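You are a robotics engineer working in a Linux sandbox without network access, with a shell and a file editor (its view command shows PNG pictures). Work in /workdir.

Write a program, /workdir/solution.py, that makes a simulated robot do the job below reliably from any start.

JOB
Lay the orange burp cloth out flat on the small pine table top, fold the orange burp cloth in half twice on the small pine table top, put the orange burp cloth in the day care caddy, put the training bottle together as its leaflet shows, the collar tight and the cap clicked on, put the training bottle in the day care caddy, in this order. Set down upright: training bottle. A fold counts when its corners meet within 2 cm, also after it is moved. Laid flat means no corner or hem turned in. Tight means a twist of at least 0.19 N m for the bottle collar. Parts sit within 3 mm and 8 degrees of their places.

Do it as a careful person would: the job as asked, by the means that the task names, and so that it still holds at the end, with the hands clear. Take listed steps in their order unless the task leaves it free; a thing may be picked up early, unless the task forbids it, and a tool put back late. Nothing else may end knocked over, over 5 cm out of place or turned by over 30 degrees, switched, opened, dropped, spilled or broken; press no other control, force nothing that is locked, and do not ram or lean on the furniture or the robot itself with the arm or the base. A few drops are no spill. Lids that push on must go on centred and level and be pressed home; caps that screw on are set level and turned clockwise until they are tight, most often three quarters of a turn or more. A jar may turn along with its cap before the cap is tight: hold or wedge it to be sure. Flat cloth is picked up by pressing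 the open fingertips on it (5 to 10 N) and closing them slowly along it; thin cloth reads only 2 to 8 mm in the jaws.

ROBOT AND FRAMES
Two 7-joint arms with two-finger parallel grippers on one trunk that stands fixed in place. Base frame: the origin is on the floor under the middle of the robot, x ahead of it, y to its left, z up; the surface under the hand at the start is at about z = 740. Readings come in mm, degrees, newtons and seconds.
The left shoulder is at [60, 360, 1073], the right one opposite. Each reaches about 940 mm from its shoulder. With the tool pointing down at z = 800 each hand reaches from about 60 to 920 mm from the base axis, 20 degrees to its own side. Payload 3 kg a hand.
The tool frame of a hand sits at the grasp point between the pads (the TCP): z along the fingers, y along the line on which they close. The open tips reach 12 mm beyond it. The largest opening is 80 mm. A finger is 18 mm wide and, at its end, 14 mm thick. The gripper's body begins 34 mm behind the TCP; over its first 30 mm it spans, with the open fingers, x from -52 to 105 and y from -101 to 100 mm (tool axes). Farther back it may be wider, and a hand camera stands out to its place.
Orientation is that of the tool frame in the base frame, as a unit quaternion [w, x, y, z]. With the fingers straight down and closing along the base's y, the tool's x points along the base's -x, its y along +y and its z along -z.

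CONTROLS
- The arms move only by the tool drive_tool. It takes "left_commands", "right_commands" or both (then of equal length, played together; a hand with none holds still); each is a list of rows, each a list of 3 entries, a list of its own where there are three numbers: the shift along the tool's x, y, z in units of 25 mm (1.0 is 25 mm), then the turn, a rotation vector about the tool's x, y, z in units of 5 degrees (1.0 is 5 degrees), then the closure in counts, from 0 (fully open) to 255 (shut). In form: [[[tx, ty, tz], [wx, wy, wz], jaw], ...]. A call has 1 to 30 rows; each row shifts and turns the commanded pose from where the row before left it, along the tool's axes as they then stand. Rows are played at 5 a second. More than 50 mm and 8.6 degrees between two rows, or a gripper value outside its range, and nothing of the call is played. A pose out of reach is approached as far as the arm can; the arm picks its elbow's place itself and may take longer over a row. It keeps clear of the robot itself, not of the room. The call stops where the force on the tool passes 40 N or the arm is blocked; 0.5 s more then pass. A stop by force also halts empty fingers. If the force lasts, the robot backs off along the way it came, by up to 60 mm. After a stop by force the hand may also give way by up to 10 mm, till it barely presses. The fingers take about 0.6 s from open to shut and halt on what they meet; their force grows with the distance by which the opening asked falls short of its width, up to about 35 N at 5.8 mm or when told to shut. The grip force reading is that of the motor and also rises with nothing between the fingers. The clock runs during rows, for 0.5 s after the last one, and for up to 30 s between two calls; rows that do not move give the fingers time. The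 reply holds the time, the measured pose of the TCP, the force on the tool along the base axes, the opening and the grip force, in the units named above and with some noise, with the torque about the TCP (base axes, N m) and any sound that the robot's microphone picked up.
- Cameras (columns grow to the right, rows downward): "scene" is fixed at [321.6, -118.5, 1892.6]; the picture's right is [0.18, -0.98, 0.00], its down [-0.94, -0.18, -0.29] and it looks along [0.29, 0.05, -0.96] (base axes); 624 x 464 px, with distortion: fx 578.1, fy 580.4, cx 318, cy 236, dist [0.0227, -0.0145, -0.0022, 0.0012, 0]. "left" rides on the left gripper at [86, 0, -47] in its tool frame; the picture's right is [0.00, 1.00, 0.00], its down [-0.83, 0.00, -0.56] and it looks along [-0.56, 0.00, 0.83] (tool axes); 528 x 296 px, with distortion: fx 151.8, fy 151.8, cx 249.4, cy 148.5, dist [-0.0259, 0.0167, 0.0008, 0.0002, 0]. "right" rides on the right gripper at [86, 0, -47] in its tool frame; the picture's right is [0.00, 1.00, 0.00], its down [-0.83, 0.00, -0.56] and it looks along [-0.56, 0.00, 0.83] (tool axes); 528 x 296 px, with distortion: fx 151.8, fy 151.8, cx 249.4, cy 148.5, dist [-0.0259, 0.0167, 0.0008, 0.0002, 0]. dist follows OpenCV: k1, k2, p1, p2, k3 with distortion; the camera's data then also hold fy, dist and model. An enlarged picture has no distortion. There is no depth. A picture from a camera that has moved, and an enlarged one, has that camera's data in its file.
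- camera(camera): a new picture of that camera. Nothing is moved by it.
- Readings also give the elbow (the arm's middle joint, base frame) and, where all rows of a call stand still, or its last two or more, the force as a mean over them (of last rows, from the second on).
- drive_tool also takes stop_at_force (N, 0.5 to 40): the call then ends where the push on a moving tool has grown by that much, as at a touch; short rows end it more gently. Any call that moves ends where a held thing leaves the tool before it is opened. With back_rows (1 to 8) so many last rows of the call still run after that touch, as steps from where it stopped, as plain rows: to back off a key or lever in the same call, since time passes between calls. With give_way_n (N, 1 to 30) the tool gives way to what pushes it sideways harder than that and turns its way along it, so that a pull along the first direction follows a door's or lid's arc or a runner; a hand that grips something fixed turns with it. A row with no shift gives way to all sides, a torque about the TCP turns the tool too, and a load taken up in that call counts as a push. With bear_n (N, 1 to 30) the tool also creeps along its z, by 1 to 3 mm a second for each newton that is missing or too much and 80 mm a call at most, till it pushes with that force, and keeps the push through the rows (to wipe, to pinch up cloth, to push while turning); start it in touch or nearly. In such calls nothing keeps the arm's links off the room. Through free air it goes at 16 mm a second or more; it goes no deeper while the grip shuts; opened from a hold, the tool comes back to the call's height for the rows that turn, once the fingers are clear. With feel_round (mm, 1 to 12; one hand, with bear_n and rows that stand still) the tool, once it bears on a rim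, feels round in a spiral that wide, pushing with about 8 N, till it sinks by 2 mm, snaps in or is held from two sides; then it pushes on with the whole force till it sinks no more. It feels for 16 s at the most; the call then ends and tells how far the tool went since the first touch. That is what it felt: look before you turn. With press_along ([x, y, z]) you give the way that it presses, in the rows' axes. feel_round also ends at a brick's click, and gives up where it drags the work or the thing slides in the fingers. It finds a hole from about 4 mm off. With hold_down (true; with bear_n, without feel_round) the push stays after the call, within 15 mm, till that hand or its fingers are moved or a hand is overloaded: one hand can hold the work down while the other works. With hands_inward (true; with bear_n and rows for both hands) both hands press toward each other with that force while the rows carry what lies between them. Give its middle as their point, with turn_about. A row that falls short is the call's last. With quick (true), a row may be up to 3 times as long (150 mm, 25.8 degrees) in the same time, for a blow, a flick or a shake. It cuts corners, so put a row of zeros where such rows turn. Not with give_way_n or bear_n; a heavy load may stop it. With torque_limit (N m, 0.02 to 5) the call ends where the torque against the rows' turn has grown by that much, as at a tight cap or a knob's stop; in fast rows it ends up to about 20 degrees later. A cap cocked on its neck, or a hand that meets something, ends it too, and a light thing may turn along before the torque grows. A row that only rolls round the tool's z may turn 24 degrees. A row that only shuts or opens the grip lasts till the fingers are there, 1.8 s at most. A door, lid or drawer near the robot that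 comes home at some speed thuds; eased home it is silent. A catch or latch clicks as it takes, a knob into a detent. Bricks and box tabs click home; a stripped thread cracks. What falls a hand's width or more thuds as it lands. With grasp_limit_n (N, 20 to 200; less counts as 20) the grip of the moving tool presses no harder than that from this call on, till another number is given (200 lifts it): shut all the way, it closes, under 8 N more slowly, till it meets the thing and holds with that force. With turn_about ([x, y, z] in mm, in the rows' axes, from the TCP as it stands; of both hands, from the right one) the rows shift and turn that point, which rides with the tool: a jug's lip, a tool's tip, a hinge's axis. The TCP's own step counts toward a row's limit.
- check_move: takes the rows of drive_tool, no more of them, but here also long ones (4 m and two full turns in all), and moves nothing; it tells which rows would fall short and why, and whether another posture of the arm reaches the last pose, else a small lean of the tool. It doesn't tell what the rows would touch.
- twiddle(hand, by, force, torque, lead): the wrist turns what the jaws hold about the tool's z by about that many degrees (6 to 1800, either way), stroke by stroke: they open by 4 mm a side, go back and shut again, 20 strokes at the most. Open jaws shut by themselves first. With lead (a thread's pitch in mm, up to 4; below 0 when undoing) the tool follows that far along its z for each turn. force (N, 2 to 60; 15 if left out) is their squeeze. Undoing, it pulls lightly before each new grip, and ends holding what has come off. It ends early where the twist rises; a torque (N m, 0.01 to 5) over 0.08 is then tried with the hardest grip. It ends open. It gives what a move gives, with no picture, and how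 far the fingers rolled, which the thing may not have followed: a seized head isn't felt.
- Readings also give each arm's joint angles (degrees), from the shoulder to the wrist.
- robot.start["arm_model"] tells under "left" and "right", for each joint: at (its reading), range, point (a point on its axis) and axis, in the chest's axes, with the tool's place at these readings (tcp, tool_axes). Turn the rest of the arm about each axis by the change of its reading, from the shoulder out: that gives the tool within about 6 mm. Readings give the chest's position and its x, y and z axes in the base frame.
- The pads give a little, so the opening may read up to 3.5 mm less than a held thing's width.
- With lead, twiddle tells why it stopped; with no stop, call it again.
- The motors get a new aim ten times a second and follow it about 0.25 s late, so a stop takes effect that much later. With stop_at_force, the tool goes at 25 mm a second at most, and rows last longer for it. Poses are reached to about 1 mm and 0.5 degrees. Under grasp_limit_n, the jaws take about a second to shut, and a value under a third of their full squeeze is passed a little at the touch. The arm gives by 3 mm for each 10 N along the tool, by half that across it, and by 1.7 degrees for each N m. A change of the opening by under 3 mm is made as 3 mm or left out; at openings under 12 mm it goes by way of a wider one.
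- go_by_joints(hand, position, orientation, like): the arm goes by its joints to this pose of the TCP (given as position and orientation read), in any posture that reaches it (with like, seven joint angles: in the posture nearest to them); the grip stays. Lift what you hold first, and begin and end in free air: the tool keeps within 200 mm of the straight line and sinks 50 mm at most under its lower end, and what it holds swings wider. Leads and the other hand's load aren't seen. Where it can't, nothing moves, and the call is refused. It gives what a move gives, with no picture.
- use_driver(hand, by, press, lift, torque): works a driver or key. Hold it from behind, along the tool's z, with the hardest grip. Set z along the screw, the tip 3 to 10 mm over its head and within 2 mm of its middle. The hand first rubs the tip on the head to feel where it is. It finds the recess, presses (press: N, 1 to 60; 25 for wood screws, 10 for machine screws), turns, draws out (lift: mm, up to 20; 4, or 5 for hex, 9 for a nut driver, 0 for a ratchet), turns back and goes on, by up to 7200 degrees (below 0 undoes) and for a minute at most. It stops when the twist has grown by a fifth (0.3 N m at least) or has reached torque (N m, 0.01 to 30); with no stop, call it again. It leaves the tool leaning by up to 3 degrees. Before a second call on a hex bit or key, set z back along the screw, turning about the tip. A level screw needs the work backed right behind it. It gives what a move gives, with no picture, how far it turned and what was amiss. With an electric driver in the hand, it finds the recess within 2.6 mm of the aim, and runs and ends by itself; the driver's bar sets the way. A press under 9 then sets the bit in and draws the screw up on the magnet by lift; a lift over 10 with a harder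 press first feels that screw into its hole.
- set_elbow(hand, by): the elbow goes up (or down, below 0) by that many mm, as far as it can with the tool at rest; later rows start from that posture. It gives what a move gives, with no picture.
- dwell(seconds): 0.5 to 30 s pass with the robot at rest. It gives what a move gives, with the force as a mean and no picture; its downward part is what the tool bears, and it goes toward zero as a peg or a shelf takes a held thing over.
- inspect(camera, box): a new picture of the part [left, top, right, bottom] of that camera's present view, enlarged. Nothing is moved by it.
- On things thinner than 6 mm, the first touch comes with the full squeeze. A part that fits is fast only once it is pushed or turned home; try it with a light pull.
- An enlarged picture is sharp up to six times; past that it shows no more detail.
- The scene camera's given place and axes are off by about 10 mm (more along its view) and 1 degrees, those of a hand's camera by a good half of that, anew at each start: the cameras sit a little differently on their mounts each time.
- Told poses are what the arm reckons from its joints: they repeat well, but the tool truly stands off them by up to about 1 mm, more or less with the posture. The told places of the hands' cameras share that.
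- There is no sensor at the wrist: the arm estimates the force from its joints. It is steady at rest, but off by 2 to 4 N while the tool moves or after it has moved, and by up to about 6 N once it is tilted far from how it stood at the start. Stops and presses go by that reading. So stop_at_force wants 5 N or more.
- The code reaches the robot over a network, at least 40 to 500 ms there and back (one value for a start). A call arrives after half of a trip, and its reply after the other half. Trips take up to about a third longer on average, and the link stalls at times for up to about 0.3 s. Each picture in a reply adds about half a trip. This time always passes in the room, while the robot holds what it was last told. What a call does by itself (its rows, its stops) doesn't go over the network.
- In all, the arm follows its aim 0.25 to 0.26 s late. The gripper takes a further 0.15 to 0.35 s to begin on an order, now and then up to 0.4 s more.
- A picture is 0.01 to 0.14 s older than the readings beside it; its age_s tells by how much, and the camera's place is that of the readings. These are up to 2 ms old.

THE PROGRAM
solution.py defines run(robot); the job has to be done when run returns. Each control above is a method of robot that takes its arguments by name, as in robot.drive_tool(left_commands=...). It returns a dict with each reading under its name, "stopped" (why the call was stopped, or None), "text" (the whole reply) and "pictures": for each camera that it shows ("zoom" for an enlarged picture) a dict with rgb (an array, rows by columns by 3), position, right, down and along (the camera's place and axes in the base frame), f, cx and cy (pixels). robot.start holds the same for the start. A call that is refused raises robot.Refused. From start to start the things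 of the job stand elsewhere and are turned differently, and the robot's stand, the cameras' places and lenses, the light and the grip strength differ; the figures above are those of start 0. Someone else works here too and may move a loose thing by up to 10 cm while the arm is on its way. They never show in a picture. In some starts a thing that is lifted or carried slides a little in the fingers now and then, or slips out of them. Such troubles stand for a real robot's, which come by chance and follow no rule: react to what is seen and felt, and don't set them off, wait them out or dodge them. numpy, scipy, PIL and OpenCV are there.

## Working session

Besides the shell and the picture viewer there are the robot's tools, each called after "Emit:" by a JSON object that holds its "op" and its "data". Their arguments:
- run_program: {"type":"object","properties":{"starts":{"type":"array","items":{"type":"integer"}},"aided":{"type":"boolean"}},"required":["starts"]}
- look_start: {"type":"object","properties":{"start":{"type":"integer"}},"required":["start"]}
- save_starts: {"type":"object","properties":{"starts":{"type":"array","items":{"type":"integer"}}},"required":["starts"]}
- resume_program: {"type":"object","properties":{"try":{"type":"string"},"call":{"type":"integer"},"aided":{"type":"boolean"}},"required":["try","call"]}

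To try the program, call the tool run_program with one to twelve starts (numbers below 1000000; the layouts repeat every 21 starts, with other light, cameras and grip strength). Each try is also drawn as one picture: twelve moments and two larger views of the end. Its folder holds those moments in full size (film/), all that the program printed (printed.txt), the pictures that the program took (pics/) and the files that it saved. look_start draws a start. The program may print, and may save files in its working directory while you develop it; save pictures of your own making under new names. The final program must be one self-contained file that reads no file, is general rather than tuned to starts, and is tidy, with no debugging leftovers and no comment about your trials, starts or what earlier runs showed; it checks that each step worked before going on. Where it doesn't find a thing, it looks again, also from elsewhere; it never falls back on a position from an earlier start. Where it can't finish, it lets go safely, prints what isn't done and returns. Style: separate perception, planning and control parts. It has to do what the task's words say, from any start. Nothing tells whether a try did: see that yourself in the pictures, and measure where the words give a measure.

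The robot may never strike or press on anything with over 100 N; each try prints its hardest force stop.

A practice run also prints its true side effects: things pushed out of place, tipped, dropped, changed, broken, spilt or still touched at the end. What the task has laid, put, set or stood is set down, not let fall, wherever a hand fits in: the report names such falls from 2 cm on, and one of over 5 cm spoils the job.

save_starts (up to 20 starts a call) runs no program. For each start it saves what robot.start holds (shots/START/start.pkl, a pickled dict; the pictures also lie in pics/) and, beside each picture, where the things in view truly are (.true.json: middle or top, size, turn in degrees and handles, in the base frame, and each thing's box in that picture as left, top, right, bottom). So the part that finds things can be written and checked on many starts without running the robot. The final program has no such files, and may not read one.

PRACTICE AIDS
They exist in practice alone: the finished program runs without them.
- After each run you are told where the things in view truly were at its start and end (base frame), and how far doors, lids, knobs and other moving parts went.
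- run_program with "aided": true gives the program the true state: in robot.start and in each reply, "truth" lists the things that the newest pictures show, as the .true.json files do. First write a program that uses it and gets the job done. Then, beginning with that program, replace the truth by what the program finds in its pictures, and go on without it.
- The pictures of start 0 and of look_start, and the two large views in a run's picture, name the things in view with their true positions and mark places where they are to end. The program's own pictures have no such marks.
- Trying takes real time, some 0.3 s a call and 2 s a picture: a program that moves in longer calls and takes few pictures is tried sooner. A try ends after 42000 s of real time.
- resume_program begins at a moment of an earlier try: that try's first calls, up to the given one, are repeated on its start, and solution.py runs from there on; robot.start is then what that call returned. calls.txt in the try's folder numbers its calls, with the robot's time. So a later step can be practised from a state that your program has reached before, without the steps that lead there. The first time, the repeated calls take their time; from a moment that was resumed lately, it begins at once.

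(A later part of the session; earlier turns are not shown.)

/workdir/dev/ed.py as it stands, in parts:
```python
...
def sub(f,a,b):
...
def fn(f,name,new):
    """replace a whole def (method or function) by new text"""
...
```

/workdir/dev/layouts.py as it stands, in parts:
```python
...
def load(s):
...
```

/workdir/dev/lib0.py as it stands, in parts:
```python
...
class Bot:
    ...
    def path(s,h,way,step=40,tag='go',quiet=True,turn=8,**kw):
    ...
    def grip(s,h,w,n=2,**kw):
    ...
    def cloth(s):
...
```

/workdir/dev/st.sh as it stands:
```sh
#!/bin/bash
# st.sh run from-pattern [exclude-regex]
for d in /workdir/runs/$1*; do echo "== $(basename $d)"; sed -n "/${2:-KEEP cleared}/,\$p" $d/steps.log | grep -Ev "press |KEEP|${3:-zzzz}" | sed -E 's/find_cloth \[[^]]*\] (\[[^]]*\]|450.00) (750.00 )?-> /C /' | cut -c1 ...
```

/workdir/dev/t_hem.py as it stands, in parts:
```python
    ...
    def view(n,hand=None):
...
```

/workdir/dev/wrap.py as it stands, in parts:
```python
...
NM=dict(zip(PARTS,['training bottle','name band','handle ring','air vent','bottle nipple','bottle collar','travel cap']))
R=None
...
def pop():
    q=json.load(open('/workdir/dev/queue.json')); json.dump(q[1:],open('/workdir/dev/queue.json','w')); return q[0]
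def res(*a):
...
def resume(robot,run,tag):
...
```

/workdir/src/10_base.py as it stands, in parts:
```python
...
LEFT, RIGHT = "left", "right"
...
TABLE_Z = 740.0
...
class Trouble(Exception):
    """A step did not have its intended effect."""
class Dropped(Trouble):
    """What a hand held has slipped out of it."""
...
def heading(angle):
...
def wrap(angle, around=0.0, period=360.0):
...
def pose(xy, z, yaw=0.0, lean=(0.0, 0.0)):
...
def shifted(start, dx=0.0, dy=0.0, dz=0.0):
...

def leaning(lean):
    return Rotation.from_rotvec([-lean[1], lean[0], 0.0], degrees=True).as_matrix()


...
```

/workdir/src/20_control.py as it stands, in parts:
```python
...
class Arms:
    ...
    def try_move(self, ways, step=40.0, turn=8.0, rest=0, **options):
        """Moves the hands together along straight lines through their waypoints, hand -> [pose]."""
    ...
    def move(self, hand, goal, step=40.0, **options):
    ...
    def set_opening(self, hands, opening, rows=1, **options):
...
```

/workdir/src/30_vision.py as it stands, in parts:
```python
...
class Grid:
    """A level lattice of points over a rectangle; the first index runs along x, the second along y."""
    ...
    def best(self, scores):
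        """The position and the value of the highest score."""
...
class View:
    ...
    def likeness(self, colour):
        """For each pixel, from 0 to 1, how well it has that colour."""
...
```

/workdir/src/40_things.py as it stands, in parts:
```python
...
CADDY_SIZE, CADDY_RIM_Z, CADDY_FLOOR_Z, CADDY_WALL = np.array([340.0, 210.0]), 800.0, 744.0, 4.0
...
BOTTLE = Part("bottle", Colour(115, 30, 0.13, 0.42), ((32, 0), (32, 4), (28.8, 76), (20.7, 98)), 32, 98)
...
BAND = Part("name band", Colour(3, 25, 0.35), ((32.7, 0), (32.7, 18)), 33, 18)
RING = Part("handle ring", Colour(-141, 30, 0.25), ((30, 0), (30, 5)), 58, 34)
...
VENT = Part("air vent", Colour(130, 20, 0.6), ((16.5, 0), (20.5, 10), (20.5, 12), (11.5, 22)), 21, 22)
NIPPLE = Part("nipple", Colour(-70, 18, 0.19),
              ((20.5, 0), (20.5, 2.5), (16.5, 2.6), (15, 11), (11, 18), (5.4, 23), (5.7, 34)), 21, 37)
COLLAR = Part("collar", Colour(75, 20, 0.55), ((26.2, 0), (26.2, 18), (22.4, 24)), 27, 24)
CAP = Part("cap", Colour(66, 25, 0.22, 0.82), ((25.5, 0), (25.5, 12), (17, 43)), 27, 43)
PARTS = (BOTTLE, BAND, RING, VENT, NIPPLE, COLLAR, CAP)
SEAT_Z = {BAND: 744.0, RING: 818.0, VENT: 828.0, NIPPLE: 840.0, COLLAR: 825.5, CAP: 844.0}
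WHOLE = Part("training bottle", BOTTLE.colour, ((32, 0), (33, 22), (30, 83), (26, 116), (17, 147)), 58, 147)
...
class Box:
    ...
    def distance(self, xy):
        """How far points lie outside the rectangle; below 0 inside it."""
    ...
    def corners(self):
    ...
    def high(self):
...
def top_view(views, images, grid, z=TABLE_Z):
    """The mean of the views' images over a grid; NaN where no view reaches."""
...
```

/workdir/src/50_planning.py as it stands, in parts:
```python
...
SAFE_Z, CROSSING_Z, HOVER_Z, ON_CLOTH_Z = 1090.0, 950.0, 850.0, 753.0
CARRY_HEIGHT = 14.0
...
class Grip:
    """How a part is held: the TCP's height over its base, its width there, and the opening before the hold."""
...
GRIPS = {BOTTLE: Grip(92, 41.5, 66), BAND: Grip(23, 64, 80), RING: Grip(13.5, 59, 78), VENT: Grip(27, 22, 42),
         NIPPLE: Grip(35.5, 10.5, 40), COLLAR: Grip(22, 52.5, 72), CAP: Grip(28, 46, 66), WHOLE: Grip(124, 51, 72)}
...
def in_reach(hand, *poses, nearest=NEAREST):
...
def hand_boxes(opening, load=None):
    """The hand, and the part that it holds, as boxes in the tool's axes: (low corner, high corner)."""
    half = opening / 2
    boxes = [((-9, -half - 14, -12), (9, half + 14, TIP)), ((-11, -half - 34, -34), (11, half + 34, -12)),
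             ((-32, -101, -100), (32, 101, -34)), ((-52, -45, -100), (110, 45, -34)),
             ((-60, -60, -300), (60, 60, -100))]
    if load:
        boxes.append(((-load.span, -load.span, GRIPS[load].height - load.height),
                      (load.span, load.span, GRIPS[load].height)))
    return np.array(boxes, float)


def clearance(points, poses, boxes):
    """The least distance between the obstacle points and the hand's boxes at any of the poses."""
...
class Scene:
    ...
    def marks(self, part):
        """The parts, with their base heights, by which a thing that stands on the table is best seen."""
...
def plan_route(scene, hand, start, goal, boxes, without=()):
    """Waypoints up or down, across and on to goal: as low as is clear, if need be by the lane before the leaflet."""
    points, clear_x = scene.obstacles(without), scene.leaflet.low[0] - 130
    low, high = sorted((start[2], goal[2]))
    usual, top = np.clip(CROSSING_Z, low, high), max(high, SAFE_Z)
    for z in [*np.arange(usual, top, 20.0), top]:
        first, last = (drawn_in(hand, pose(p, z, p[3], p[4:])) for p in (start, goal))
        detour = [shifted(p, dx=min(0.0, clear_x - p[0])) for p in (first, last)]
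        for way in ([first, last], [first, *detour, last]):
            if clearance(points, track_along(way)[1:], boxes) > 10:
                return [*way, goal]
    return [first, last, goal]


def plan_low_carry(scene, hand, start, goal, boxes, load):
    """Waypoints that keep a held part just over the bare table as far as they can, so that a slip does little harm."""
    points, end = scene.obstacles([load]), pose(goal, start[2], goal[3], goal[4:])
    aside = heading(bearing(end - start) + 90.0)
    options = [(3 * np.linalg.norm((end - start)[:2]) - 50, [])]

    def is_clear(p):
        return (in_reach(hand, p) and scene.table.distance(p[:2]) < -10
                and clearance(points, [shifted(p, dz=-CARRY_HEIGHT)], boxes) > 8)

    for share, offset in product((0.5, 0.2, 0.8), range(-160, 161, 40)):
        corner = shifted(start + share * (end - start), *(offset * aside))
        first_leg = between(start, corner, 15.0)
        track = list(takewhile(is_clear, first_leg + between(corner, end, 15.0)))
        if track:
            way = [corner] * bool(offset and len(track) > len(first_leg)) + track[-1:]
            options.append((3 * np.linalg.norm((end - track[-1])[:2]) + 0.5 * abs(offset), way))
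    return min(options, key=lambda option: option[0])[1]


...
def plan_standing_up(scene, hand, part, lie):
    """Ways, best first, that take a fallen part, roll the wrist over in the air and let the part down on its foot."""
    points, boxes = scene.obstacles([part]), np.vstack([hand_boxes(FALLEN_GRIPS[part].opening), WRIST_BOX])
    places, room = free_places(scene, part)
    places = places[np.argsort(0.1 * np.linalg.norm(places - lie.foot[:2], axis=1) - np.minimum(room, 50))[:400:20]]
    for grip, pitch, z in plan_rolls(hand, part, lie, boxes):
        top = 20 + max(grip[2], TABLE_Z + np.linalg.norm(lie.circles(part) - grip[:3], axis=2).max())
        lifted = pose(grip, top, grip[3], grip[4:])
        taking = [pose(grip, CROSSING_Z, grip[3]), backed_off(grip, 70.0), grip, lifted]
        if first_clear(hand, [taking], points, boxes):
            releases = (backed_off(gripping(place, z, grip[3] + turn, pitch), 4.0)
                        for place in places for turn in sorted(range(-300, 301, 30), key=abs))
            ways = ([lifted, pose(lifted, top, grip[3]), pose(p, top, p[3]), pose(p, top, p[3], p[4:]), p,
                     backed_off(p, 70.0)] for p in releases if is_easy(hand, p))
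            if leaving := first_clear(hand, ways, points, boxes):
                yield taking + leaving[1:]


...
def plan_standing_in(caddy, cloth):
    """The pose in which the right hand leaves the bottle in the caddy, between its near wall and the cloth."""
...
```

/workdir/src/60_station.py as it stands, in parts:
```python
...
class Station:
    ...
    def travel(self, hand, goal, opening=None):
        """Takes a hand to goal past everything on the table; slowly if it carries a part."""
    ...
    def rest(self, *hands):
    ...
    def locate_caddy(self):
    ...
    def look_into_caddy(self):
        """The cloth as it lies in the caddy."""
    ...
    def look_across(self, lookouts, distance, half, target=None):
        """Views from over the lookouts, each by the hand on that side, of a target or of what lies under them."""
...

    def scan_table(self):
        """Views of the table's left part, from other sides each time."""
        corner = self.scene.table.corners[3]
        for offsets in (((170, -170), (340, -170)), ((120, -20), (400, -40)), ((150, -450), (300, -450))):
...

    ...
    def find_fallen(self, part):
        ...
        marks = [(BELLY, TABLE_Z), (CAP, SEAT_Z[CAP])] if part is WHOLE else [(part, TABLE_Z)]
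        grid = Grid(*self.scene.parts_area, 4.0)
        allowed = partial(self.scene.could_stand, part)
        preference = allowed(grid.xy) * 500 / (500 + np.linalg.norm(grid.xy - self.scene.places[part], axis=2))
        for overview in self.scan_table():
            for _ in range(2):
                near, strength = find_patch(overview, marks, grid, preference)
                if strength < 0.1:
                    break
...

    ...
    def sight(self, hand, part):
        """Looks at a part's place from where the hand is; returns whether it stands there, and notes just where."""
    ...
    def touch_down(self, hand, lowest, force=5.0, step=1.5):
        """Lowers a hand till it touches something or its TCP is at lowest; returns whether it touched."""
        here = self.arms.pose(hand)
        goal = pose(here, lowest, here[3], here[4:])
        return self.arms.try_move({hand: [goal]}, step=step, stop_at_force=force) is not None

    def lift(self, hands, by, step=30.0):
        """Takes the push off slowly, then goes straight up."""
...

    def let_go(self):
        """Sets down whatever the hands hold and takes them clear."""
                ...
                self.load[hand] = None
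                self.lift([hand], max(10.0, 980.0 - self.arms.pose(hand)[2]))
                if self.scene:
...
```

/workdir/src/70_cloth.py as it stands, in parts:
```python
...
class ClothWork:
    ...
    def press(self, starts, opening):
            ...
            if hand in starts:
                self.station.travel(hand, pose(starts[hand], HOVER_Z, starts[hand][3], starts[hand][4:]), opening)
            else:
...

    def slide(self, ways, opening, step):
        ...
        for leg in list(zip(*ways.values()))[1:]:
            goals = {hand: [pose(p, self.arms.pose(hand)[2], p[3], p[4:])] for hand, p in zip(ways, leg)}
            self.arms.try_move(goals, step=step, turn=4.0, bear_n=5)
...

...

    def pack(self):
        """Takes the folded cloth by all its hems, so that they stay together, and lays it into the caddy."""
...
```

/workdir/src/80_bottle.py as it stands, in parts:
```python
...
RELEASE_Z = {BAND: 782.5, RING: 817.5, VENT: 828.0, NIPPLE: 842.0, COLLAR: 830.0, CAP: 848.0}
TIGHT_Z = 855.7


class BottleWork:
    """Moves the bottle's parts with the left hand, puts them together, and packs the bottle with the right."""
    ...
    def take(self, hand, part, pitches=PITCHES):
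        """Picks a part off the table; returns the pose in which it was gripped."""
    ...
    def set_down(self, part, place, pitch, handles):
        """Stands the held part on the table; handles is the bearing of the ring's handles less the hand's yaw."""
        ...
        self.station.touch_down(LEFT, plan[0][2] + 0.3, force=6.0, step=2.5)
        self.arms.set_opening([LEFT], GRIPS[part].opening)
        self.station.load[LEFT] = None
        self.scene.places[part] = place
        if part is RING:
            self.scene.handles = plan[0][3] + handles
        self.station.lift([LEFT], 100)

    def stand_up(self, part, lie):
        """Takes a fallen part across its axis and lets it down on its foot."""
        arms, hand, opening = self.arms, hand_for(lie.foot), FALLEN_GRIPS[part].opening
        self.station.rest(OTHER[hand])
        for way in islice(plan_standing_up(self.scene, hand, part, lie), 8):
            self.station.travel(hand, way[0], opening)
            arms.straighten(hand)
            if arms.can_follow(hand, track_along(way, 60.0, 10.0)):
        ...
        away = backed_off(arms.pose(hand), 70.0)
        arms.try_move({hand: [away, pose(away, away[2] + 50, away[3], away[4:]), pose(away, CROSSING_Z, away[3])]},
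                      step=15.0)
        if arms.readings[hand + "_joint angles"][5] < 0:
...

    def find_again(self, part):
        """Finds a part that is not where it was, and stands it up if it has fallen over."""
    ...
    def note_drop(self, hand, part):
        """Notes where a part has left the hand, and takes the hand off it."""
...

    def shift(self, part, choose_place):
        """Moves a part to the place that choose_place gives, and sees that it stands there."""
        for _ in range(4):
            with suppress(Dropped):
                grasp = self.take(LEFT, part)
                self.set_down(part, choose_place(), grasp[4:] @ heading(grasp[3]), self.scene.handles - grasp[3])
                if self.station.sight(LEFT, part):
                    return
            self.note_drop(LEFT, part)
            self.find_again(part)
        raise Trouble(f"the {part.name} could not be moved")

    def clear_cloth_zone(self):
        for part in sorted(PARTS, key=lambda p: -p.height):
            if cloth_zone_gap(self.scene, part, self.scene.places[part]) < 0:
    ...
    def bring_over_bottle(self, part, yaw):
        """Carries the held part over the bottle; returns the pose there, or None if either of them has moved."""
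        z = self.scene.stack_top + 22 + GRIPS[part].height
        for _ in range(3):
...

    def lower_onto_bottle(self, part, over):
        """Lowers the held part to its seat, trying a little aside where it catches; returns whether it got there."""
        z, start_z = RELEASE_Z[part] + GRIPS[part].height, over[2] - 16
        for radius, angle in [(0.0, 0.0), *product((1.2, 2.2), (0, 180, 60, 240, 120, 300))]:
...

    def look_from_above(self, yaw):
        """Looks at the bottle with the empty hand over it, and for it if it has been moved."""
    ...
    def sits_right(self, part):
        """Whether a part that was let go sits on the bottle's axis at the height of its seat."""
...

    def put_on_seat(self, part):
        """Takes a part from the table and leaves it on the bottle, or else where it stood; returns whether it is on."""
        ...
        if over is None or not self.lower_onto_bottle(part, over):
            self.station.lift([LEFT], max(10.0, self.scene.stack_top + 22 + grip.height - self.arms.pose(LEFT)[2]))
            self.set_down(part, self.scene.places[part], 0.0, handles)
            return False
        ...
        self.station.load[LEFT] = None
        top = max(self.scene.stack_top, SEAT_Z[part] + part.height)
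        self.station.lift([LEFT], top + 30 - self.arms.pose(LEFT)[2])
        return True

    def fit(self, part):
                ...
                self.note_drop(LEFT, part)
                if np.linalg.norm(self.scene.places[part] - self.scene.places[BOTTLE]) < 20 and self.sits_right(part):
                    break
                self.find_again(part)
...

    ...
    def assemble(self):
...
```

```bash
cd /workdir; W=210 dev/st.sh 131_start252 "KEEP assembled" | head -30; grep -n "find_caddy" runs/131_start252/steps.log | cut -c1-120; n=$(grep -n "left the tool" runs/131_start252/calls.log | head -1 | cut -d: -f1); sed -n "$((n-12)),$((n+3))p" runs/131_start252/calls.log | sed -E 's/ E\[[^]]*\]//; s/\["(right|left) joints[^"]*"//' | cut -c1-230; W=210 dev/st.sh 131_start263 "KEEP packed" | head -30;  n=$(grep -n "left the tool" runs/131_start263/calls.log | head -1 | cut -d: -f1); sed -n "$((n-22)),$((n+3))p" runs/131_start263/calls.log | sed -E 's/ E\[[^]]*\]//; s/\["(right|left) joints[^"]*"//' | cut -c1-230
```

```text
== 131_start252
502 find_caddy Box[710.3 -82. ][720. 935.]0.0 -> Box[ 566.8 -397.4][340. 210.]0.2
506 C 0.262 Box[ 582.6 -399.5][190.9 147. ]2.4 [[494,-476],[678,-464],[674,-325],[493,-331]] TRUE [[490,-331,745],[490,-331,745],[498,-340,749],[484,-340,748]] top 761 0.27 gaps [0, 14, 14]
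510 find_upright ((name band 744.00) (handle ring 818.00)) [442.3 -14.3] [483.3  26.7] -> ([462.8   7. ] 0.29) (err [0.8 1. ] tz 745.00 tilt 0)
510 find_handles [462.8   7. ] 818.00 -> 48.00 (47.00 (826.00 850.00))
510 hover_over right training bottle (0.00) -> [462.8   7.  864.   47.3   0.    0. ]
514 take right training bottle (0.00) -> [462.8   7.  864.   47.3   0.    0. ]
514 plan_low_carry right [463.2   6.8 877.9  47.2   0.2  -0.2] [ 444.8 -397.8  938.     0.     0.     0. ] training bottle -> ([ 453.3 -210.   877.9   21.9    0.1   -0.1])
520 note_drop right training bottle -> None
530 find_patch ((bottle between band and ring 740.00) (cap 844.00)) -> ([350.3 104.5] 0.33)
540 find_upright (. . .) ((name band 744.00) (handle ring 818.00)) [290.3  44.5] [411.3 165.5] -> ([354.8  62.5] 0.00) (err [-84.2 381.5] tz 745.00 tilt 0)
540 find_lie (. . .) training bottle ((bottle between band and ring 740.00) (cap 844.00)) [350.3 104.5] -> (Lie[277.6 -55.9 773. ] t90 b315 0.00) (mid [ 329.6 -107.9  773. ] true {'centre': [440.0, -320.0, 789.
540 find_upright (. . .) ((name band 744.00) (handle ring 818.00)) [290.3  44.5] [411.3 165.5] -> ([354.8  62.5] 0.00) (err [-84.2 381.5] tz 745.00 tilt 0)
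540 find_patch ((bottle between band and ring 740.00) (cap 844.00)) -> ([546.3 392.5] 0.22)
549 find_upright (. . .) ((name band 744.00) (handle ring 818.00)) [486.3 332.5] [607.3 453.5] -> ([481.3 327.5] 0.00) (err [ 42.3 646.5] tz 745.00 tilt 0)
549 find_lie (. . .) training bottle ((bottle between band and ring 740.00) (cap 844.00)) [546.3 392.5] -> (Lie[600.7 251.1 773. ] t90 b255 0.00) (mid [581.7 180.1 773. ] true {'centre': [440.0, -320.0, 789.0],
549 find_upright (. . .) ((name band 744.00) (handle ring 818.00)) [486.3 332.5] [607.3 453.5] -> ([481.3 327.5] 0.00) (err [ 42.3 646.5] tz 745.00 tilt 0)
555 find_patch ((bottle between band and ring 740.00) (cap 844.00)) -> ([350.3 176.5] 0.29)
565 find_upright (. . .) ((name band 744.00) (handle ring 818.00)) [290.3 116.5] [411.3 237.5] -> ([368.3 225.7] 0.00) (err [-70.7 544.7] tz 745.00 tilt 0)
565 find_lie (. . .) training bottle ((bottle between band and ring 740.00) (cap 844.00)) [350.3 176.5] -> (Lie[316.   16.1 773. ] t90 b315 0.00) (mid [368.  -35.9 773. ] true {'centre': [440.0, -320.0, 789.0],
565 find_upright (. . .) ((name band 744.00) (handle ring 818.00)) [290.3 116.5] [411.3 237.5] -> ([368.3 225.7] 0.00) (err [-70.7 544.7] tz 745.00 tilt 0)
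565 find_patch ((bottle between band and ring 740.00) (cap 844.00)) -> ([350.3 288.5] 0.11)
574 find_upright (. . .) ((name band 744.00) (handle ring 818.00)) [290.3 228.5] [411.3 349.5] -> ([345.5 240.7] 0.00) (err [-93.5 559.7] tz 745.00 tilt 0)
574 find_lie (. . .) training bottle ((bottle between band and ring 740.00) (cap 844.00)) [350.3 288.5] -> (Lie[525.6 150.  773. ] t90 b255 0.00) (mid [506.6  79.  773. ] true {'centre': [440.0, -320.0, 789.0],
574 find_upright (. . .) ((name band 744.00) (handle ring 818.00)) [290.3 228.5] [411.3 349.5] -> ([345.5 240.7] 0.00) (err [-93.5 559.7] tz 745.00 tilt 0)
588 find_patch ((bottle between band and ring 740.00) (cap 844.00)) -> ([ 350.3 -251.5] 0.43)
604 find_upright (. . .) ((name band 744.00) (handle ring 818.00)) [ 290.3 -311.5] [ 411.3 -190.5] -> ([ 387.3 -306.5] 0.05) (err [-51.7  12.5] tz 745.00 tilt 0)
604 find_lie (. . .) training bottle ((bottle between band and ring 740.00) (cap 844.00)) [ 350.3 -251.5] -> (Lie[ 417.2 -318.2  745.5] t10 b-5 0.14) (mid [ 429.9 -319.4  817.9] true {'centre': [440.0, -320.0, 
604 find_upright (. . .) ((name band 744.00) (handle ring 818.00)) [ 290.3 -311.5] [ 411.3 -190.5] -> ([ 387.3 -306.5] 0.05) (err [-51.7  12.5] tz 745.00 tilt 0)
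604 find_patch ((bottle between band and ring 740.00) (cap 844.00)) -> ([ 962.3 -263.5] 0.40)
3:23 find_caddy Box[709.4 -82. ][720. 935.]0.0 -> Box[ 567.2 -397.3][340. 210.]0.2
69:257 find_caddy Box[710.4 -82. ][720. 935.]0.0 -> Box[ 566.9 -397.4][340. 210.]0.2
210:502 find_caddy Box[710.3 -82. ][720. 935.]0.0 -> Box[ 566.8 -397.4][340. 210.]0.2
510 None inspect {'camera': 'right', 'box': [105, 40, 392, 200]} 
# find_upright ((name band 744.00) (handle ring 818.00)) [442.3 -14.3] [483.3  26.7] -> ([462.8   7. ] 0.29) (err [0.8 1. ] tz 745.00 tilt 0)
# find_handles [462.8   7. ] 818.00 -> 48.00 (47.00 (826.00 850.00))
# hover_over right training bottle (0.00) -> [462.8   7.  864.   47.3   0.    0. ]
511 769.0 drive_tool  r[3] [461.8, 6.5, 903.0] F[2.0, -0.3, 0.8] Tz-0.08 w72.0 g0.0 J[46, 14, -3, 128, 1, 38, -5] ]
512 771.1 drive_tool {'stop_at_force': 9.0} r[8] [462.1, 6.5, 863.5] F[0.7, 1.4, 0.7] Tz-0.09 w72.0 g0.1 J[45, 18, -3, 128, 1, 33, -6] ]
513 773.5 drive_tool {'grasp_limit_n': 20} r[3] [462.1, 6.3, 863.6] F[0.7, 1.3, 0.7] Tz-0.08 w51.9 g20.7 J[45, 18, -3, 128, 1, 33, -6] ]
514 774.7 drive_tool  r[3] [463.2, 6.8, 877.9] F[0.1, 1.0, -1.0] Tz-0.2 w51.9 g21.0 J[45, 17, -2, 128, 2, 35, -6] ]
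# take right training bottle (0.00) -> [462.8   7.  864.   47.3   0.    0. ]
# plan_low_carry right [463.2   6.8 877.9  47.2   0.2  -0.2] [ 444.8 -397.8  938.     0.     0.     0. ] training bottle -> ([ 453.3 -210.   877.9   21.9    0.1   -0.1])
515 778.5 drive_tool  r[16] [453.7, -208.8, 880.2] F[0.6, 2.5, 5.7] Tz-0.06 w47.2 g18.9 J[33, 0, -12, 153, 0, 27, -1] ]
516 780.1 drive_tool  r[5] [452.7, -210.8, 935.7] F[1.5, -0.1, -1.0] Tz-0.17 w47.2 g18.7 J[32, -9, -12, 151, -3, 38, 2] ]
517 783.4 drive_tool  r[14] [445.4, -398.5, 937.5] F[1.7, 1.1, -0.2] Tz-0.05 w43.0 g0.0 J[19, -16, -26, 157, -11, 38, 2] , 'stopped in row 14 (right hand): the held thing left the tool; the commanded pose is now the measured one']
518 785.1 drive_tool  r[1] [445.5, -398.7, 937.7] F[1.5, 0.0, 0.0] Tz-0.08 w80.0 g0.1 J[19, -16, -26, 157, -11, 38, 2] ]
519 786.1 drive_tool  r[2] [445.4, -398.3, 947.9] F[1.6, 0.5, 0.4] Tz0.0 w80.0 g0.1 J[18, -18, -26, 156, -11, 40, 2] ]
520 787.0 drive_tool  r[2] [445.4, -399.4, 997.6] F[0.3, 0.4, -0.8] Tz-0.19 w80.0 g0.0 J[17, -24, -23, 153, -12, 50, 3] ]
== 131_start263
279 find_upright ((bottle 740.00)) [304.7 356.7] [345.7 397.7] -> ([322.7 374.2] 0.41) (err [-1.3 -0.8] tz 740.00 tilt 0)
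279 hover_over left bottle (0 7 -7 14 -14 20 -20 27 34 41) -> [ 322.7  374.2  834.1 -151.4   12.3    6.7]
283 take left bottle -> [ 322.7  374.2  834.1 -151.4   12.3    6.7]
283 plan_bench -> [455.5  -0. ]
283 plan_low_carry left [ 322.9  374.2  848.7 -151.2   12.2    6.9] [ 455.5   -0.   848.1 -147.3   11.8    7.6] bottle -> ([ 337.4  333.4  848.7 -150.8   12.2    7. ])
286 ! set_down bottle [455.5  -0. ] -14.00 219.39 something slipped out of a hand
289 note_drop left bottle -> None
299 find_patch ((bottle 740.00)) -> ([442.5  44. ] 0.90)
309 find_upright (. . .) ((bottle 740.00)) [382.5 -16. ] [503.5 105. ] -> ([443.7  38.2] 0.77) (err [0.7 0.2] tz 740.00 tilt 0)
309 find_again bottle -> None
313 find_upright ((bottle 740.00)) [423.7  18.2] [464.7  59.2] -> ([443.   38.5] 0.82) (err [-0.   0.5] tz 740.00 tilt 0)
313 hover_over left bottle (0 7 -7 14 -14 20 -20 27 34 41) -> [443.   38.5 832.  -85.    0.   -0. ]
317 take left bottle -> [443.   38.5 832.  -85.    0.   -0. ]
317 plan_bench -> [455.5  -0. ]
317 plan_low_carry left [443.   38.7 845.7 -84.8   0.2   0.2] [455.5  -0.  846.  -87.3   0.    0. ] bottle -> ([455.5  -0.  845.7 -87.3   0.    0. ])
323 set_down bottle [455.5  -0. ] 0.00 152.98 -> None
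324 find_upright ((bottle 740.00)) [435.5 -20. ] [476.5  21. ] -> ([455.   -0.5] 0.82) (err [-0.   0.5] tz 740.00 tilt 0)
324 shift bottle -> None
327 find_upright ((name band 740.00)) [715.7 209.5] [756.7 250.5] -> ([735.5 229.2] 0.84) (err [-0.5  0.2] tz 740.00 tilt 0)
327 hover_over left name band (0) -> [ 735.5  229.2  763.  -145.9   -0.    -0. ]
331 take left name band (0) -> [ 735.5  229.2  763.  -145.9   -0.    -0. ]
331 plan_low_carry left [ 735.2  229.9  777.3 -145.9   -0.1    0.3] [455.   -0.5 883.  -87.4   0.    0. ] name band -> ([ 685.5  176.1  777.3 -134.2   -0.1    0.3])
334 ! bring_over_bottle name band -87.39 something slipped out of a hand
334 ! put_on_seat name band something slipped out of a hand
337 note_drop left name band -> None
339 find_upright ((bottle 740.00)) [435.  -20.5] [476.   20.5] -> ([454.5  -0. ] 0.69) (err [-0.5  1. ] tz 740.00 tilt 0)
339 look_from_above -87.39 ->
339 find_upright ((name band 744.00)) [442.5 -12. ] [467.5  13. ] -> ([451. -17.] 0.08) (err [ -7. -16.] tz 794.00 tilt 18)
339 sits_right name band -> False
272 None inspect {'camera': 'right', 'box': [165, 44, 387, 168]} 
# find_cloth [ 468.6 -397.2] [180. 115.] 750.00 -> 0.258 Box[ 484.6 -391.6][193.6 144. ]3.3 [[394,-467],[581,-457],[577,-317],[391,-331]] TRUE [[392,-329,745],[392,-331,745],[394,-339,750],[389,-332,749]] top 759 0.27 gaps [2, 9, 
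# pack -> None
# KEEP packed 272
273 414.4 go_by_joints {'hand': 'right'} r[0] [519.2, -335.5, 963.9] F[-2.0, -1.5, -1.7] Tz-0.11 w79.8 g0.0 J[12, -3, -3, 140, -28, 51, -61] 
274 415.8 drive_tool  r[3] [570.1, -320.6, 963.9] F[-0.9, 0.8, -1.2] Tz-0.01 w79.8 g0.0 J[10, 2, -6, 133, 0, 44, -86] ]
275 417.1 drive_tool  r[4] [569.6, -319.4, 1090.1] F[-1.6, 0.4, -2.6] Tz0.02 w79.8 g0.1 J[10, -7, -5, 124, -1, 63, -85] ]
276 418.6 drive_tool  l[4] [397.8, 379.1, 950.7] F[-0.4, 0.5, 0.5] Tz0.0 w66.5 g0.1 ]
277 421.2 drive_tool  l[10] [325.3, 376.9, 949.2] F[-1.2, -2.0, -0.7] Tz-0.19 w66.5 g0.0 ]
278 421.9 drive_tool  l[1] [324.6, 376.4, 934.5] F[-0.4, -1.0, -0.8] Tz-0.28 w66.5 g0.0 ]
279 None inspect {'camera': 'left', 'box': [119, 9, 403, 168]} 
# find_upright ((bottle 740.00)) [304.7 356.7] [345.7 397.7] -> ([322.7 374.2] 0.41) (err [-1.3 -0.8] tz 740.00 tilt 0)
# hover_over left bottle (0 7 -7 14 -14 20 -20 27 34 41) -> [ 322.7  374.2  834.1 -151.4   12.3    6.7]
280 423.5 drive_tool  l[4] [322.7, 374.1, 853.4] F[1.5, 0.6, -1.0] Tz-0.03 w66.5 g0.0 ]
281 424.9 drive_tool {'stop_at_force': 9.0} l[4] [323.2, 374.8, 834.1] F[-0.1, 0.3, -1.2] Tz0.0 w66.5 g0.1 ]
282 427.0 drive_tool {'grasp_limit_n': 20} l[3] [323.3, 374.7, 834.2] F[0.0, 0.4, -1.2] Tz0.02 w41.6 g17.2 ]
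283 428.0 drive_tool  l[2] [322.9, 374.2, 848.7] F[-0.6, -0.3, -1.5] Tz-0.2 w41.6 g17.4 ]
# take left bottle -> [ 322.7  374.2  834.1 -151.4   12.3    6.7]
# plan_bench -> [455.5  -0. ]
# plan_low_carry left [ 322.9  374.2  848.7 -151.2   12.2    6.9] [ 455.5   -0.   848.1 -147.3   11.8    7.6] bottle -> ([ 337.4  333.4  848.7 -150.8   12.2    7. ])
284 429.5 drive_tool  l[4] [337.2, 333.1, 847.7] F[-0.7, -0.3, 0.1] Tz-0.09 w41.6 g17.3 ]
285 430.7 drive_tool  l[3] [337.7, 333.8, 889.4] F[0.0, -1.6, -0.4] Tz0.07 w41.6 g17.6 ]
286 436.2 drive_tool  l[26] [449.5, 10.1, 888.0] F[1.2, -1.2, -0.4] Tz-0.08 w28.7 g0.1 , 'stopped in row 26 (left hand): the held thing left the tool; the commanded pose is now the measured one']
# ! set_down bottle [455.5  -0. ] -14.00 219.39 something slipped out of a hand
287 437.6 drive_tool  l[1] [449.7, 10.0, 888.2] F[1.2, -0.2, 0.0] Tz-0.07 w79.8 g0.0 ]
288 438.5 drive_tool  l[2] [449.7, 10.0, 898.2] F[1.0, 0.6, -0.5] Tz-0.1 w79.8 g0.1 ]
```

View /workdir/runs/131_start263/film.png

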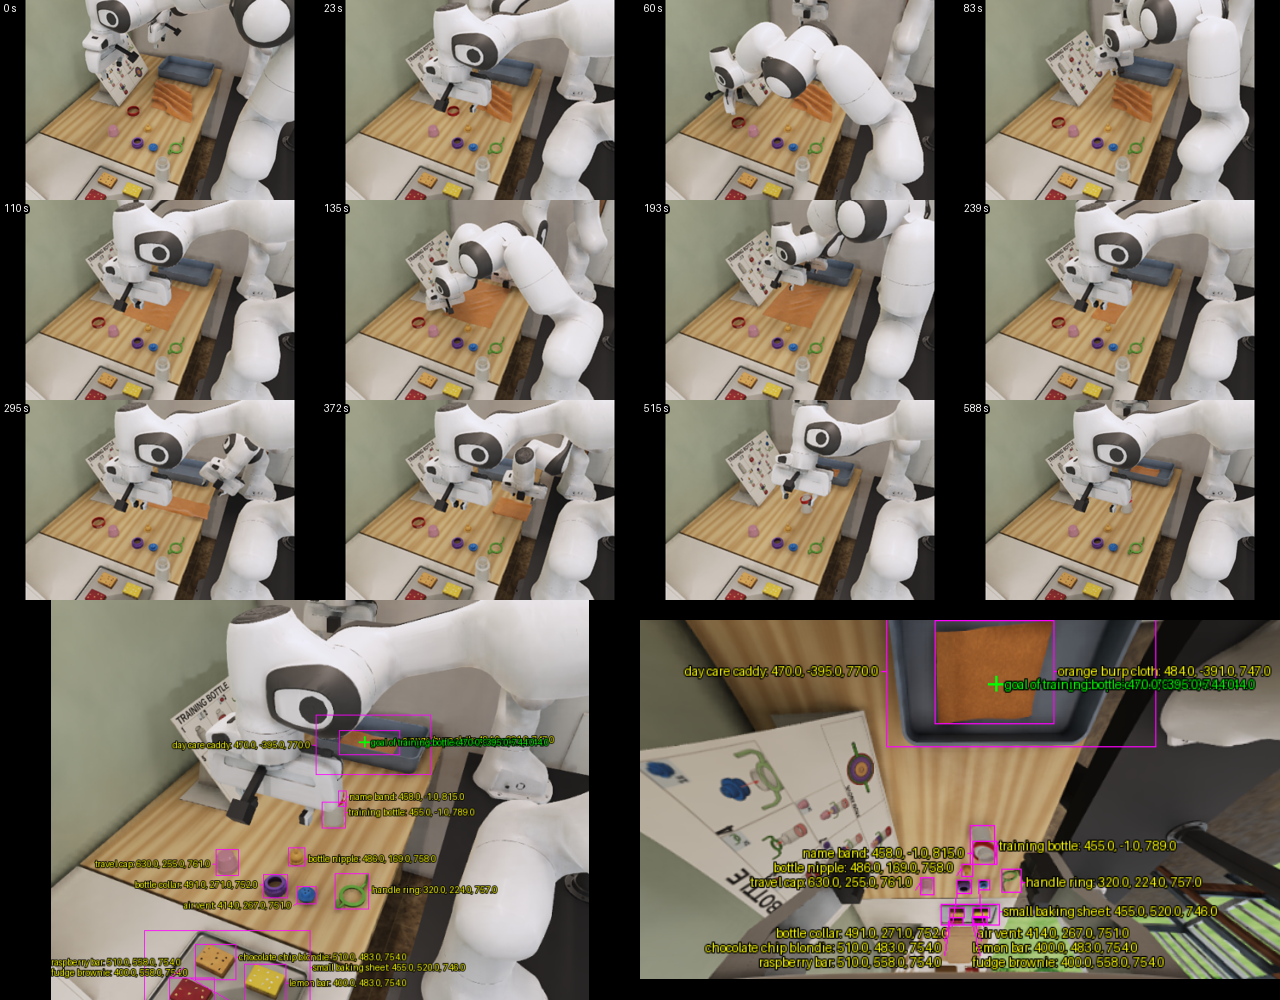

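```bash
cd /workdir && cat > /tmp/e.py <<'E'
import sys,re,glob; sys.path.insert(0,'/workdir/dev')
from ed import *
sub('10_base.py','def leaning(lean):','''def at_height(start, z):
    return shifted(start, dz=z - start[2])


def leaning(lean):''')
for f,a,b in [
 ('50_planning.py','pose(p, z, p[3], p[4:])','at_height(p, z)'),
 ('50_planning.py','pose(goal, start[2], goal[3], goal[4:])','at_height(goal, start[2])'),
 ('50_planning.py','pose(grip, top, grip[3], grip[4:])','at_height(grip, top)'),
 ('50_planning.py','pose(p, top, p[3], p[4:])','at_height(p, top)'),
 ('60_station.py','''        here = self.arms.pose(hand)
        goal = pose(here, lowest, here[3], here[4:])
''','''        goal = at_height(self.arms.pose(hand), lowest)
'''),
 ('70_cloth.py','pose(starts[hand], HOVER_Z, starts[hand][3], starts[hand][4:])','at_height(starts[hand], HOVER_Z)'),
 ('70_cloth.py','pose(p, self.arms.pose(hand)[2], p[3], p[4:])','at_height(p, self.arms.pose(hand)[2])'),
 ('80_bottle.py','''[away, pose(away, away[2] + 50, away[3], away[4:]), pose(away, CROSSING_Z, away[3])]},
                      step=15.0)''','[away, shifted(away, dz=50), pose(away, CROSSING_Z, away[3])]}, step=15.0)'),
 ('50_planning.py','(load.span, load.span, GRIPS[load].height)))','(load.span, load.span, GRIPS[load].height + CARRY_HEIGHT)))'),
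 ('50_planning.py','"""The hand, and the part that it holds, as boxes in the tool\'s axes: (low corner, high corner)."""','"""The hand, and a held part with room to sag, as boxes in the tool\'s axes: (low corner, high corner)."""'),
 ('50_planning.py','''        return (in_reach(hand, p) and scene.table.distance(p[:2]) < -10
                and clearance(points, [shifted(p, dz=-CARRY_HEIGHT)], boxes) > 8)
''','''        return in_reach(hand, p) and scene.table.distance(p[:2]) < -10 and clearance(points, [p], boxes) > 8
'''),
 ('80_bottle.py','z = self.scene.stack_top + 22 + GRIPS[part].height','z = self.scene.stack_top + HEADROOM + GRIPS[part].height'),
 ('80_bottle.py','over[2] - 16','over[2] - HEADROOM + 6'),
 ('80_bottle.py','''            self.station.lift([LEFT], max(10.0, self.scene.stack_top + 22 + grip.height - self.arms.pose(LEFT)[2]))
''','''            self.station.lift_to(LEFT, self.scene.stack_top + HEADROOM + grip.height)
'''),
 ('80_bottle.py','''        top = max(self.scene.stack_top, SEAT_Z[part] + part.height)
        self.station.lift([LEFT], top + 30 - self.arms.pose(LEFT)[2])
''','''        self.station.lift_to(LEFT, max(self.scene.stack_top, SEAT_Z[part] + part.height) + 30)
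'''),
 ('60_station.py','self.lift([hand], max(10.0, 980.0 - self.arms.pose(hand)[2]))','self.lift_to(hand, 980.0)'),
 ('60_station.py','''    def let_go(self):''','''    def lift_to(self, hand, z):
        self.lift([hand], max(10.0, z - self.arms.pose(hand)[2]))

    def let_go(self):'''),
 ('80_bottle.py','TIGHT_Z = 855.7\n','''SETTLING = {BAND: (61.5, 806.0), RING: (46.0, 836.0), VENT: (80.0, 843.0), NIPPLE: (80.0, 847.0),
            COLLAR: (80.0, 848.0), CAP: (80.0, 860.0)}
TIGHT_Z, HEADROOM = 855.7, 26.0
'''),
 ('80_bottle.py','''                if np.linalg.norm(self.scene.places[part] - self.scene.places[BOTTLE]) < 20 and self.sits_right(part):
''','''                if np.linalg.norm(self.scene.places[part] - self.scene.places[BOTTLE]) < 40 and self.settle(part):
'''),
 ('80_bottle.py','''    def put_on_seat(self, part):''','''    def settle(self, part):
        """Dabs and nips a part that may have fallen askew onto the bottle; returns whether it then sits right."""
        opening, lowest = SETTLING[part]
        for turn in (0, 90, 45, 135) if part in (BAND, RING) else (45, 135, 45):
            yaw = wrap(self.scene.handles + turn, self.bench_yaw, 180.0)
            self.arms.asked_opening[LEFT] = opening
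            self.look_from_above(yaw)
            self.arms.move(LEFT, pose(self.scene.places[BOTTLE], self.scene.stack_top + 55, yaw), tolerance=1.0)
            self.station.touch_down(LEFT, lowest, force=6.0, step=4.0)
            self.arms.set_opening([LEFT], GRIPS[part].width if part in (COLLAR, CAP) else 43.0, grasp_limit_n=20)
            self.arms.set_opening([LEFT], opening)
            self.station.lift_to(LEFT, self.scene.stack_top + 70)
        return self.sits_right(part)

    def put_on_seat(self, part):'''),
 ]: sub(f,a,b)
sub('80_bottle.py','''SETTLING = {BAND: (61.5, 806.0), RING: (46.0, 836.0), VENT: (80.0, 843.0), NIPPLE: (80.0, 847.0),
            COLLAR: (80.0, 848.0), CAP: (80.0, 860.0)}
''','''NIPS = {BAND: Grip(62, 61.5, 61.5), RING: Grip(18, 46, 46), VENT: Grip(15, 43, 80), NIPPLE: Grip(7, 43, 80),
        COLLAR: Grip(22, 54, 80), CAP: Grip(16, 53, 80)}
''')
sub('80_bottle.py','opening, lowest = SETTLING[part]','nip = NIPS[part]')
sub('80_bottle.py','''            self.arms.asked_opening[LEFT] = opening
''','''            self.arms.asked_opening[LEFT] = nip.opening
''')
sub('80_bottle.py','''            self.station.touch_down(LEFT, lowest, force=6.0, step=4.0)
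            self.arms.set_opening([LEFT], GRIPS[part].width if part in (COLLAR, CAP) else 43.0, grasp_limit_n=20)
            self.arms.set_opening([LEFT], opening)
''','''            self.station.touch_down(LEFT, SEAT_Z[part] + nip.height, force=6.0, step=4.0)
            with suppress(Dropped):
                self.arms.set_opening([LEFT], nip.width, grasp_limit_n=20)
            self.arms.set_opening([LEFT], nip.opening)
''')
s=open('/workdir/src/80_bottle.py').read(); i=s.index('    def pack(self):')
open('/workdir/src/80_bottle.py','w').write(s[:i]+'''    def carry_to_caddy(self, release):
        """Stands the bottle in the caddy, or beside it if it slides in the fingers or its place is not free."""
        arms, station = self.arms, self.station
        beside = shifted(release, dy=self.scene.caddy.high[1] + 90 - release[1], dz=TABLE_Z - CADDY_FLOOR_Z)
        over_rim = release[2] + CADDY_RIM_Z - CADDY_FLOOR_Z + HEADROOM
        self.take(RIGHT, WHOLE, [release[4]])
        width = arms.opening(RIGHT)
        station.travel(RIGHT, shifted(beside, dz=CARRY_HEIGHT))
        arms.move(RIGHT, at_height(beside, over_rim), step=14.0)
        for goal in (release, beside) if abs(arms.opening(RIGHT) - width) < 1.5 else (beside,):
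            arms.try_move({RIGHT: [at_height(p, over_rim) for p in (arms.pose(RIGHT), goal)]}, step=14.0)
            if not station.touch_down(RIGHT, goal[2] + 8, force=6.0, step=5.0):
                station.touch_down(RIGHT, goal[2] - 4)
            if arms.pose(RIGHT)[2] < goal[2] + HEADROOM:
                break
        self.leave(RIGHT, WHOLE)

    def pack(self):
        """Lifts the finished bottle by the foot of its cap and stands it in the caddy, before the cloth."""
        for _ in range(5):
            self.station.rest(LEFT)
            self.station.locate_caddy()
            try:
                self.carry_to_caddy(plan_standing_in(self.scene.caddy, self.station.look_into_caddy()))
                if self.station.sight(RIGHT, WHOLE) and self.scene.caddy.distance(self.scene.places[WHOLE]) < -25:
                    return
            except Dropped:
                self.leave(RIGHT, WHOLE)
                self.find_again(WHOLE)
        raise Trouble("the bottle could not be stood in the caddy")
''')
fn('80_bottle.py','note_drop','')
sub('80_bottle.py','''        self.arms.set_opening([LEFT], GRIPS[part].opening)
        self.station.load[LEFT] = None
        self.scene.places[part] = place
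        if part is RING:
            self.scene.handles = plan[0][3] + handles
        self.station.lift([LEFT], 100)
''','''        if part is RING:
            self.scene.handles = plan[0][3] + handles
        self.leave(LEFT, part)

    def leave(self, hand, part):
        """Opens a hand, notes the part as being there, and takes the hand up."""
        self.station.load[hand] = None
        self.scene.places[part] = self.arms.pose(hand)[:2]
        self.arms.set_opening([hand], GRIPS[part].opening)
        self.station.lift([hand], 105)
''')
fn('80_bottle.py','shift','''
    def shift(self, part, choose_place):
        """Moves a part to the place that choose_place gives, and sees that it stands there."""
        for _ in range(5):
            try:
                grasp = self.take(LEFT, part)
                self.set_down(part, choose_place(), grasp[4:] @ heading(grasp[3]), self.scene.handles - grasp[3])
                if self.station.sight(LEFT, part):
                    return
            except Dropped:
                self.leave(LEFT, part)
            self.find_again(part)
        raise Trouble(f"the {part.name} could not be moved")
''')
sub('80_bottle.py','self.note_drop(LEFT, part)','self.leave(LEFT, part)')
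fn('40_things.py','find_patch','''
def find_patch(views, colour, grid, preference):
    """The place on a grid that best has a colour, and how strongly it has it."""
    seen = top_view(views, [view.likeness(colour) for view in views], grid, TABLE_Z + 25)
    return grid.best(ndimage.gaussian_filter(np.nan_to_num(seen) * preference, 12 / grid.pitch))
''')
sub('60_station.py','''        grid = Grid(*self.scene.parts_area, 4.0)
        allowed = partial(self.scene.could_stand, part)
        preference = allowed(grid.xy) * 500 / (500 + np.linalg.norm(grid.xy - self.scene.places[part], axis=2))
        for overview in self.scan_table():
            for _ in range(2):
                near, strength = find_patch(overview, marks, grid, preference)
''','''        table, lost_at = self.scene.table, self.scene.places[part]
        grid = Grid(*((table.low, table.high) if part is WHOLE else self.scene.parts_area), 4.0)
        allowed = partial(self.scene.could_stand, part)
        preference = allowed(grid.xy) * 500 / (500 + np.linalg.norm(grid.xy - lost_at, axis=2))
        for overview in self.scan_table([lost_at]):
            for _ in range(2):
                near, strength = find_patch(overview, marks[-1][0].colour, grid, preference)
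''')
fn('60_station.py','scan_table','''
    def scan_table(self, *first):
        """Views from any lookouts that are to come first, then of the table's left part from other sides each time."""
        offsets = (((170, -170), (340, -170)), ((120, -20), (400, -40)), ((150, -450), (300, -450)))
        for lookouts in (*first, *(self.scene.table.corners[3] + offsets)):
            yield self.look_across(lookouts, 400.0, np.array([280, 240]))
''')
E
python /tmp/e.py
cat > dev/slip.py <<'E'
"""resume experiment: let each part go once on the way (simulated slip)"""
from wrap import *
import wrap,whole
def run(robot):
    q=pop(); st=resume(robot,q['run'],q['tag']); b=BottleWork(st); R=wrap.R; a=st.arms
    def drop_each(offs,seed=0):
        rng=np.random.default_rng(seed); todo=dict(zip(PARTS[1:],offs)); orig=b.bring_over_bottle
        def bring(part,yaw):
            off=todo.pop(part,None)
            if off is None: return orig(part,yaw)
            z=st.scene.stack_top+HEADROOM+GRIPS[part].height
            st.travel(LEFT,pose(st.scene.places[BOTTLE]+off*heading(rng.uniform(20,120)),z,yaw)); a.set_opening([LEFT],80.,rows=6)
            R.camera(camera='left'); t=R.truth[NM[part]]; res(part,'off',off,'->',np.array(t['centre'])-[*st.scene.places[BOTTLE],SEAT_Z[part]+part.height/2],'tilt',t['tilt'])
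            raise Dropped('test')
        b.bring_over_bottle=bring
        try: b.assemble(); res('assembled',str([(R.truth[NM[p]]['centre'],R.truth[NM[p]]['tilt']) for p in PARTS]))
        except Trouble as e: res('TROUBLE',str(e))
    exec(q['do'],dict(globals(),st=st,b=b,a=a,R=R,drop_each=drop_each))
E
grep KEEP runs/131_start25[389]/steps.log | grep -E "packed|assembled"; grep -c "slipped" runs/131*/steps.log
python dev/q.py 117_start226 packed "drop_each([12,8,8,8,8,8])" 117_start226 packed "drop_each([22,16,15,15,15,15],1)"; dev/use.sh slip
```

```text
runs/131_start253/steps.log:303 KEEP packed 303
runs/131_start253/steps.log:524 KEEP assembled 524
runs/131_start258/steps.log:278 KEEP packed 278
runs/131_start258/steps.log:473 KEEP assembled 473
runs/131_start259/steps.log:295 KEEP packed 295
runs/131_start259/steps.log:506 KEEP assembled 506
runs/131_start252/steps.log:0
runs/131_start253/steps.log:0
runs/131_start254/steps.log:0
runs/131_start255/steps.log:0
runs/131_start256/steps.log:3
runs/131_start257/steps.log:2
runs/131_start258/steps.log:0
runs/131_start259/steps.log:0
runs/131_start260/steps.log:0
runs/131_start261/steps.log:0
runs/131_start262/steps.log:0
runs/131_start263/steps.log:3
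```

Emit:
{"op": "resume_program", "data": {"try": "117_start226", "call": 313, "aided": true}}

```text
start 226: the program ran to its end; ended at 1116 s after 311 calls; force stops 0; side effects: none; picture: runs/132_start226/film.png
truly, at the start (base frame, mm): orange burp cloth middle [563.0, -112.0, 751.0], its own corners [[468.0, -212.0, 741.0], [704.0, -277.0, 746.0], [660.0, -10.0, 741.0], [422.0, 53.0, 742.0]], 60% lying open; small pine table top top [710.0, -82.0, 740.0], turned 90.0 degrees; day caddy top [570.0, -395.0, 744.0], turned -90.0 degrees; training bottle middle [642.0, 142.0, 789.0], turned -60.0 degrees; name band middle [778.0, 101.0, 749.0], turned 35.0 degrees; handle ring middle [475.0, 240.0, 757.0], turned 166.0 degrees; air vent middle [464.0, 346.0, 751.0], turned 78.0 degrees; bottle nipple middle [476.0, 145.0, 758.0], turned 165.0 degrees; bottle collar middle [590.0, 269.0, 752.0], turned 18.0 degrees; travel cap middle [753.0, 310.0, 761.0], turned 30.0 degrees; day care caddy middle [570.0, -395.0, 770.0], turned -90.0 degrees; lemon bar middle [500.0, 483.0, 754.0], turned -89.0 degrees; chocolate chip blondie middle [610.0, 483.0, 754.0], turned -93.0 degrees; bottle leaflet middle [947.0, -118.0, 873.0], turned -87.0 degrees
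truly, at the end (base frame, mm): orange burp cloth middle [581.0, -394.0, 747.0], its own corners [[491.0, -331.0, 745.0], [489.0, -334.0, 745.0], [493.0, -338.0, 748.0], [482.0, -335.0, 746.0]], 27% lying open; small pine table top top [710.0, -82.0, 740.0], turned 90.0 degrees; day caddy top [570.0, -395.0, 744.0], turned -90.0 degrees; training bottle middle [457.0, 0.0, 789.0], turned -61.0 degrees; name band middle [457.0, -1.0, 754.0], turned 17.0 degrees; handle ring middle [457.0, 0.0, 835.0], turned 127.0 degrees; air vent middle [458.0, 0.0, 847.0], turned 63.0 degrees; bottle nipple middle [576.0, 170.0, 758.0], turned 162.0 degrees; bottle collar middle [590.0, 269.0, 752.0], turned 18.0 degrees; travel cap middle [753.0, 310.0, 761.0], turned 30.0 degrees; day care caddy middle [570.0, -395.0, 770.0], turned -90.0 degrees; lemon bar middle [500.0, 483.0, 754.0], turned -89.0 degrees; fudge brownie middle [500.0, 558.0, 754.0], turned -87.0 degrees; small baking sheet middle [555.0, 520.0, 746.0], turned -90.0 degrees; chocolate chip blondie middle [610.0, 483.0, 754.0], turned -93.0 degrees; raspberry bar middle [610.0, 558.0, 754.0], turned -91.0 degrees
```

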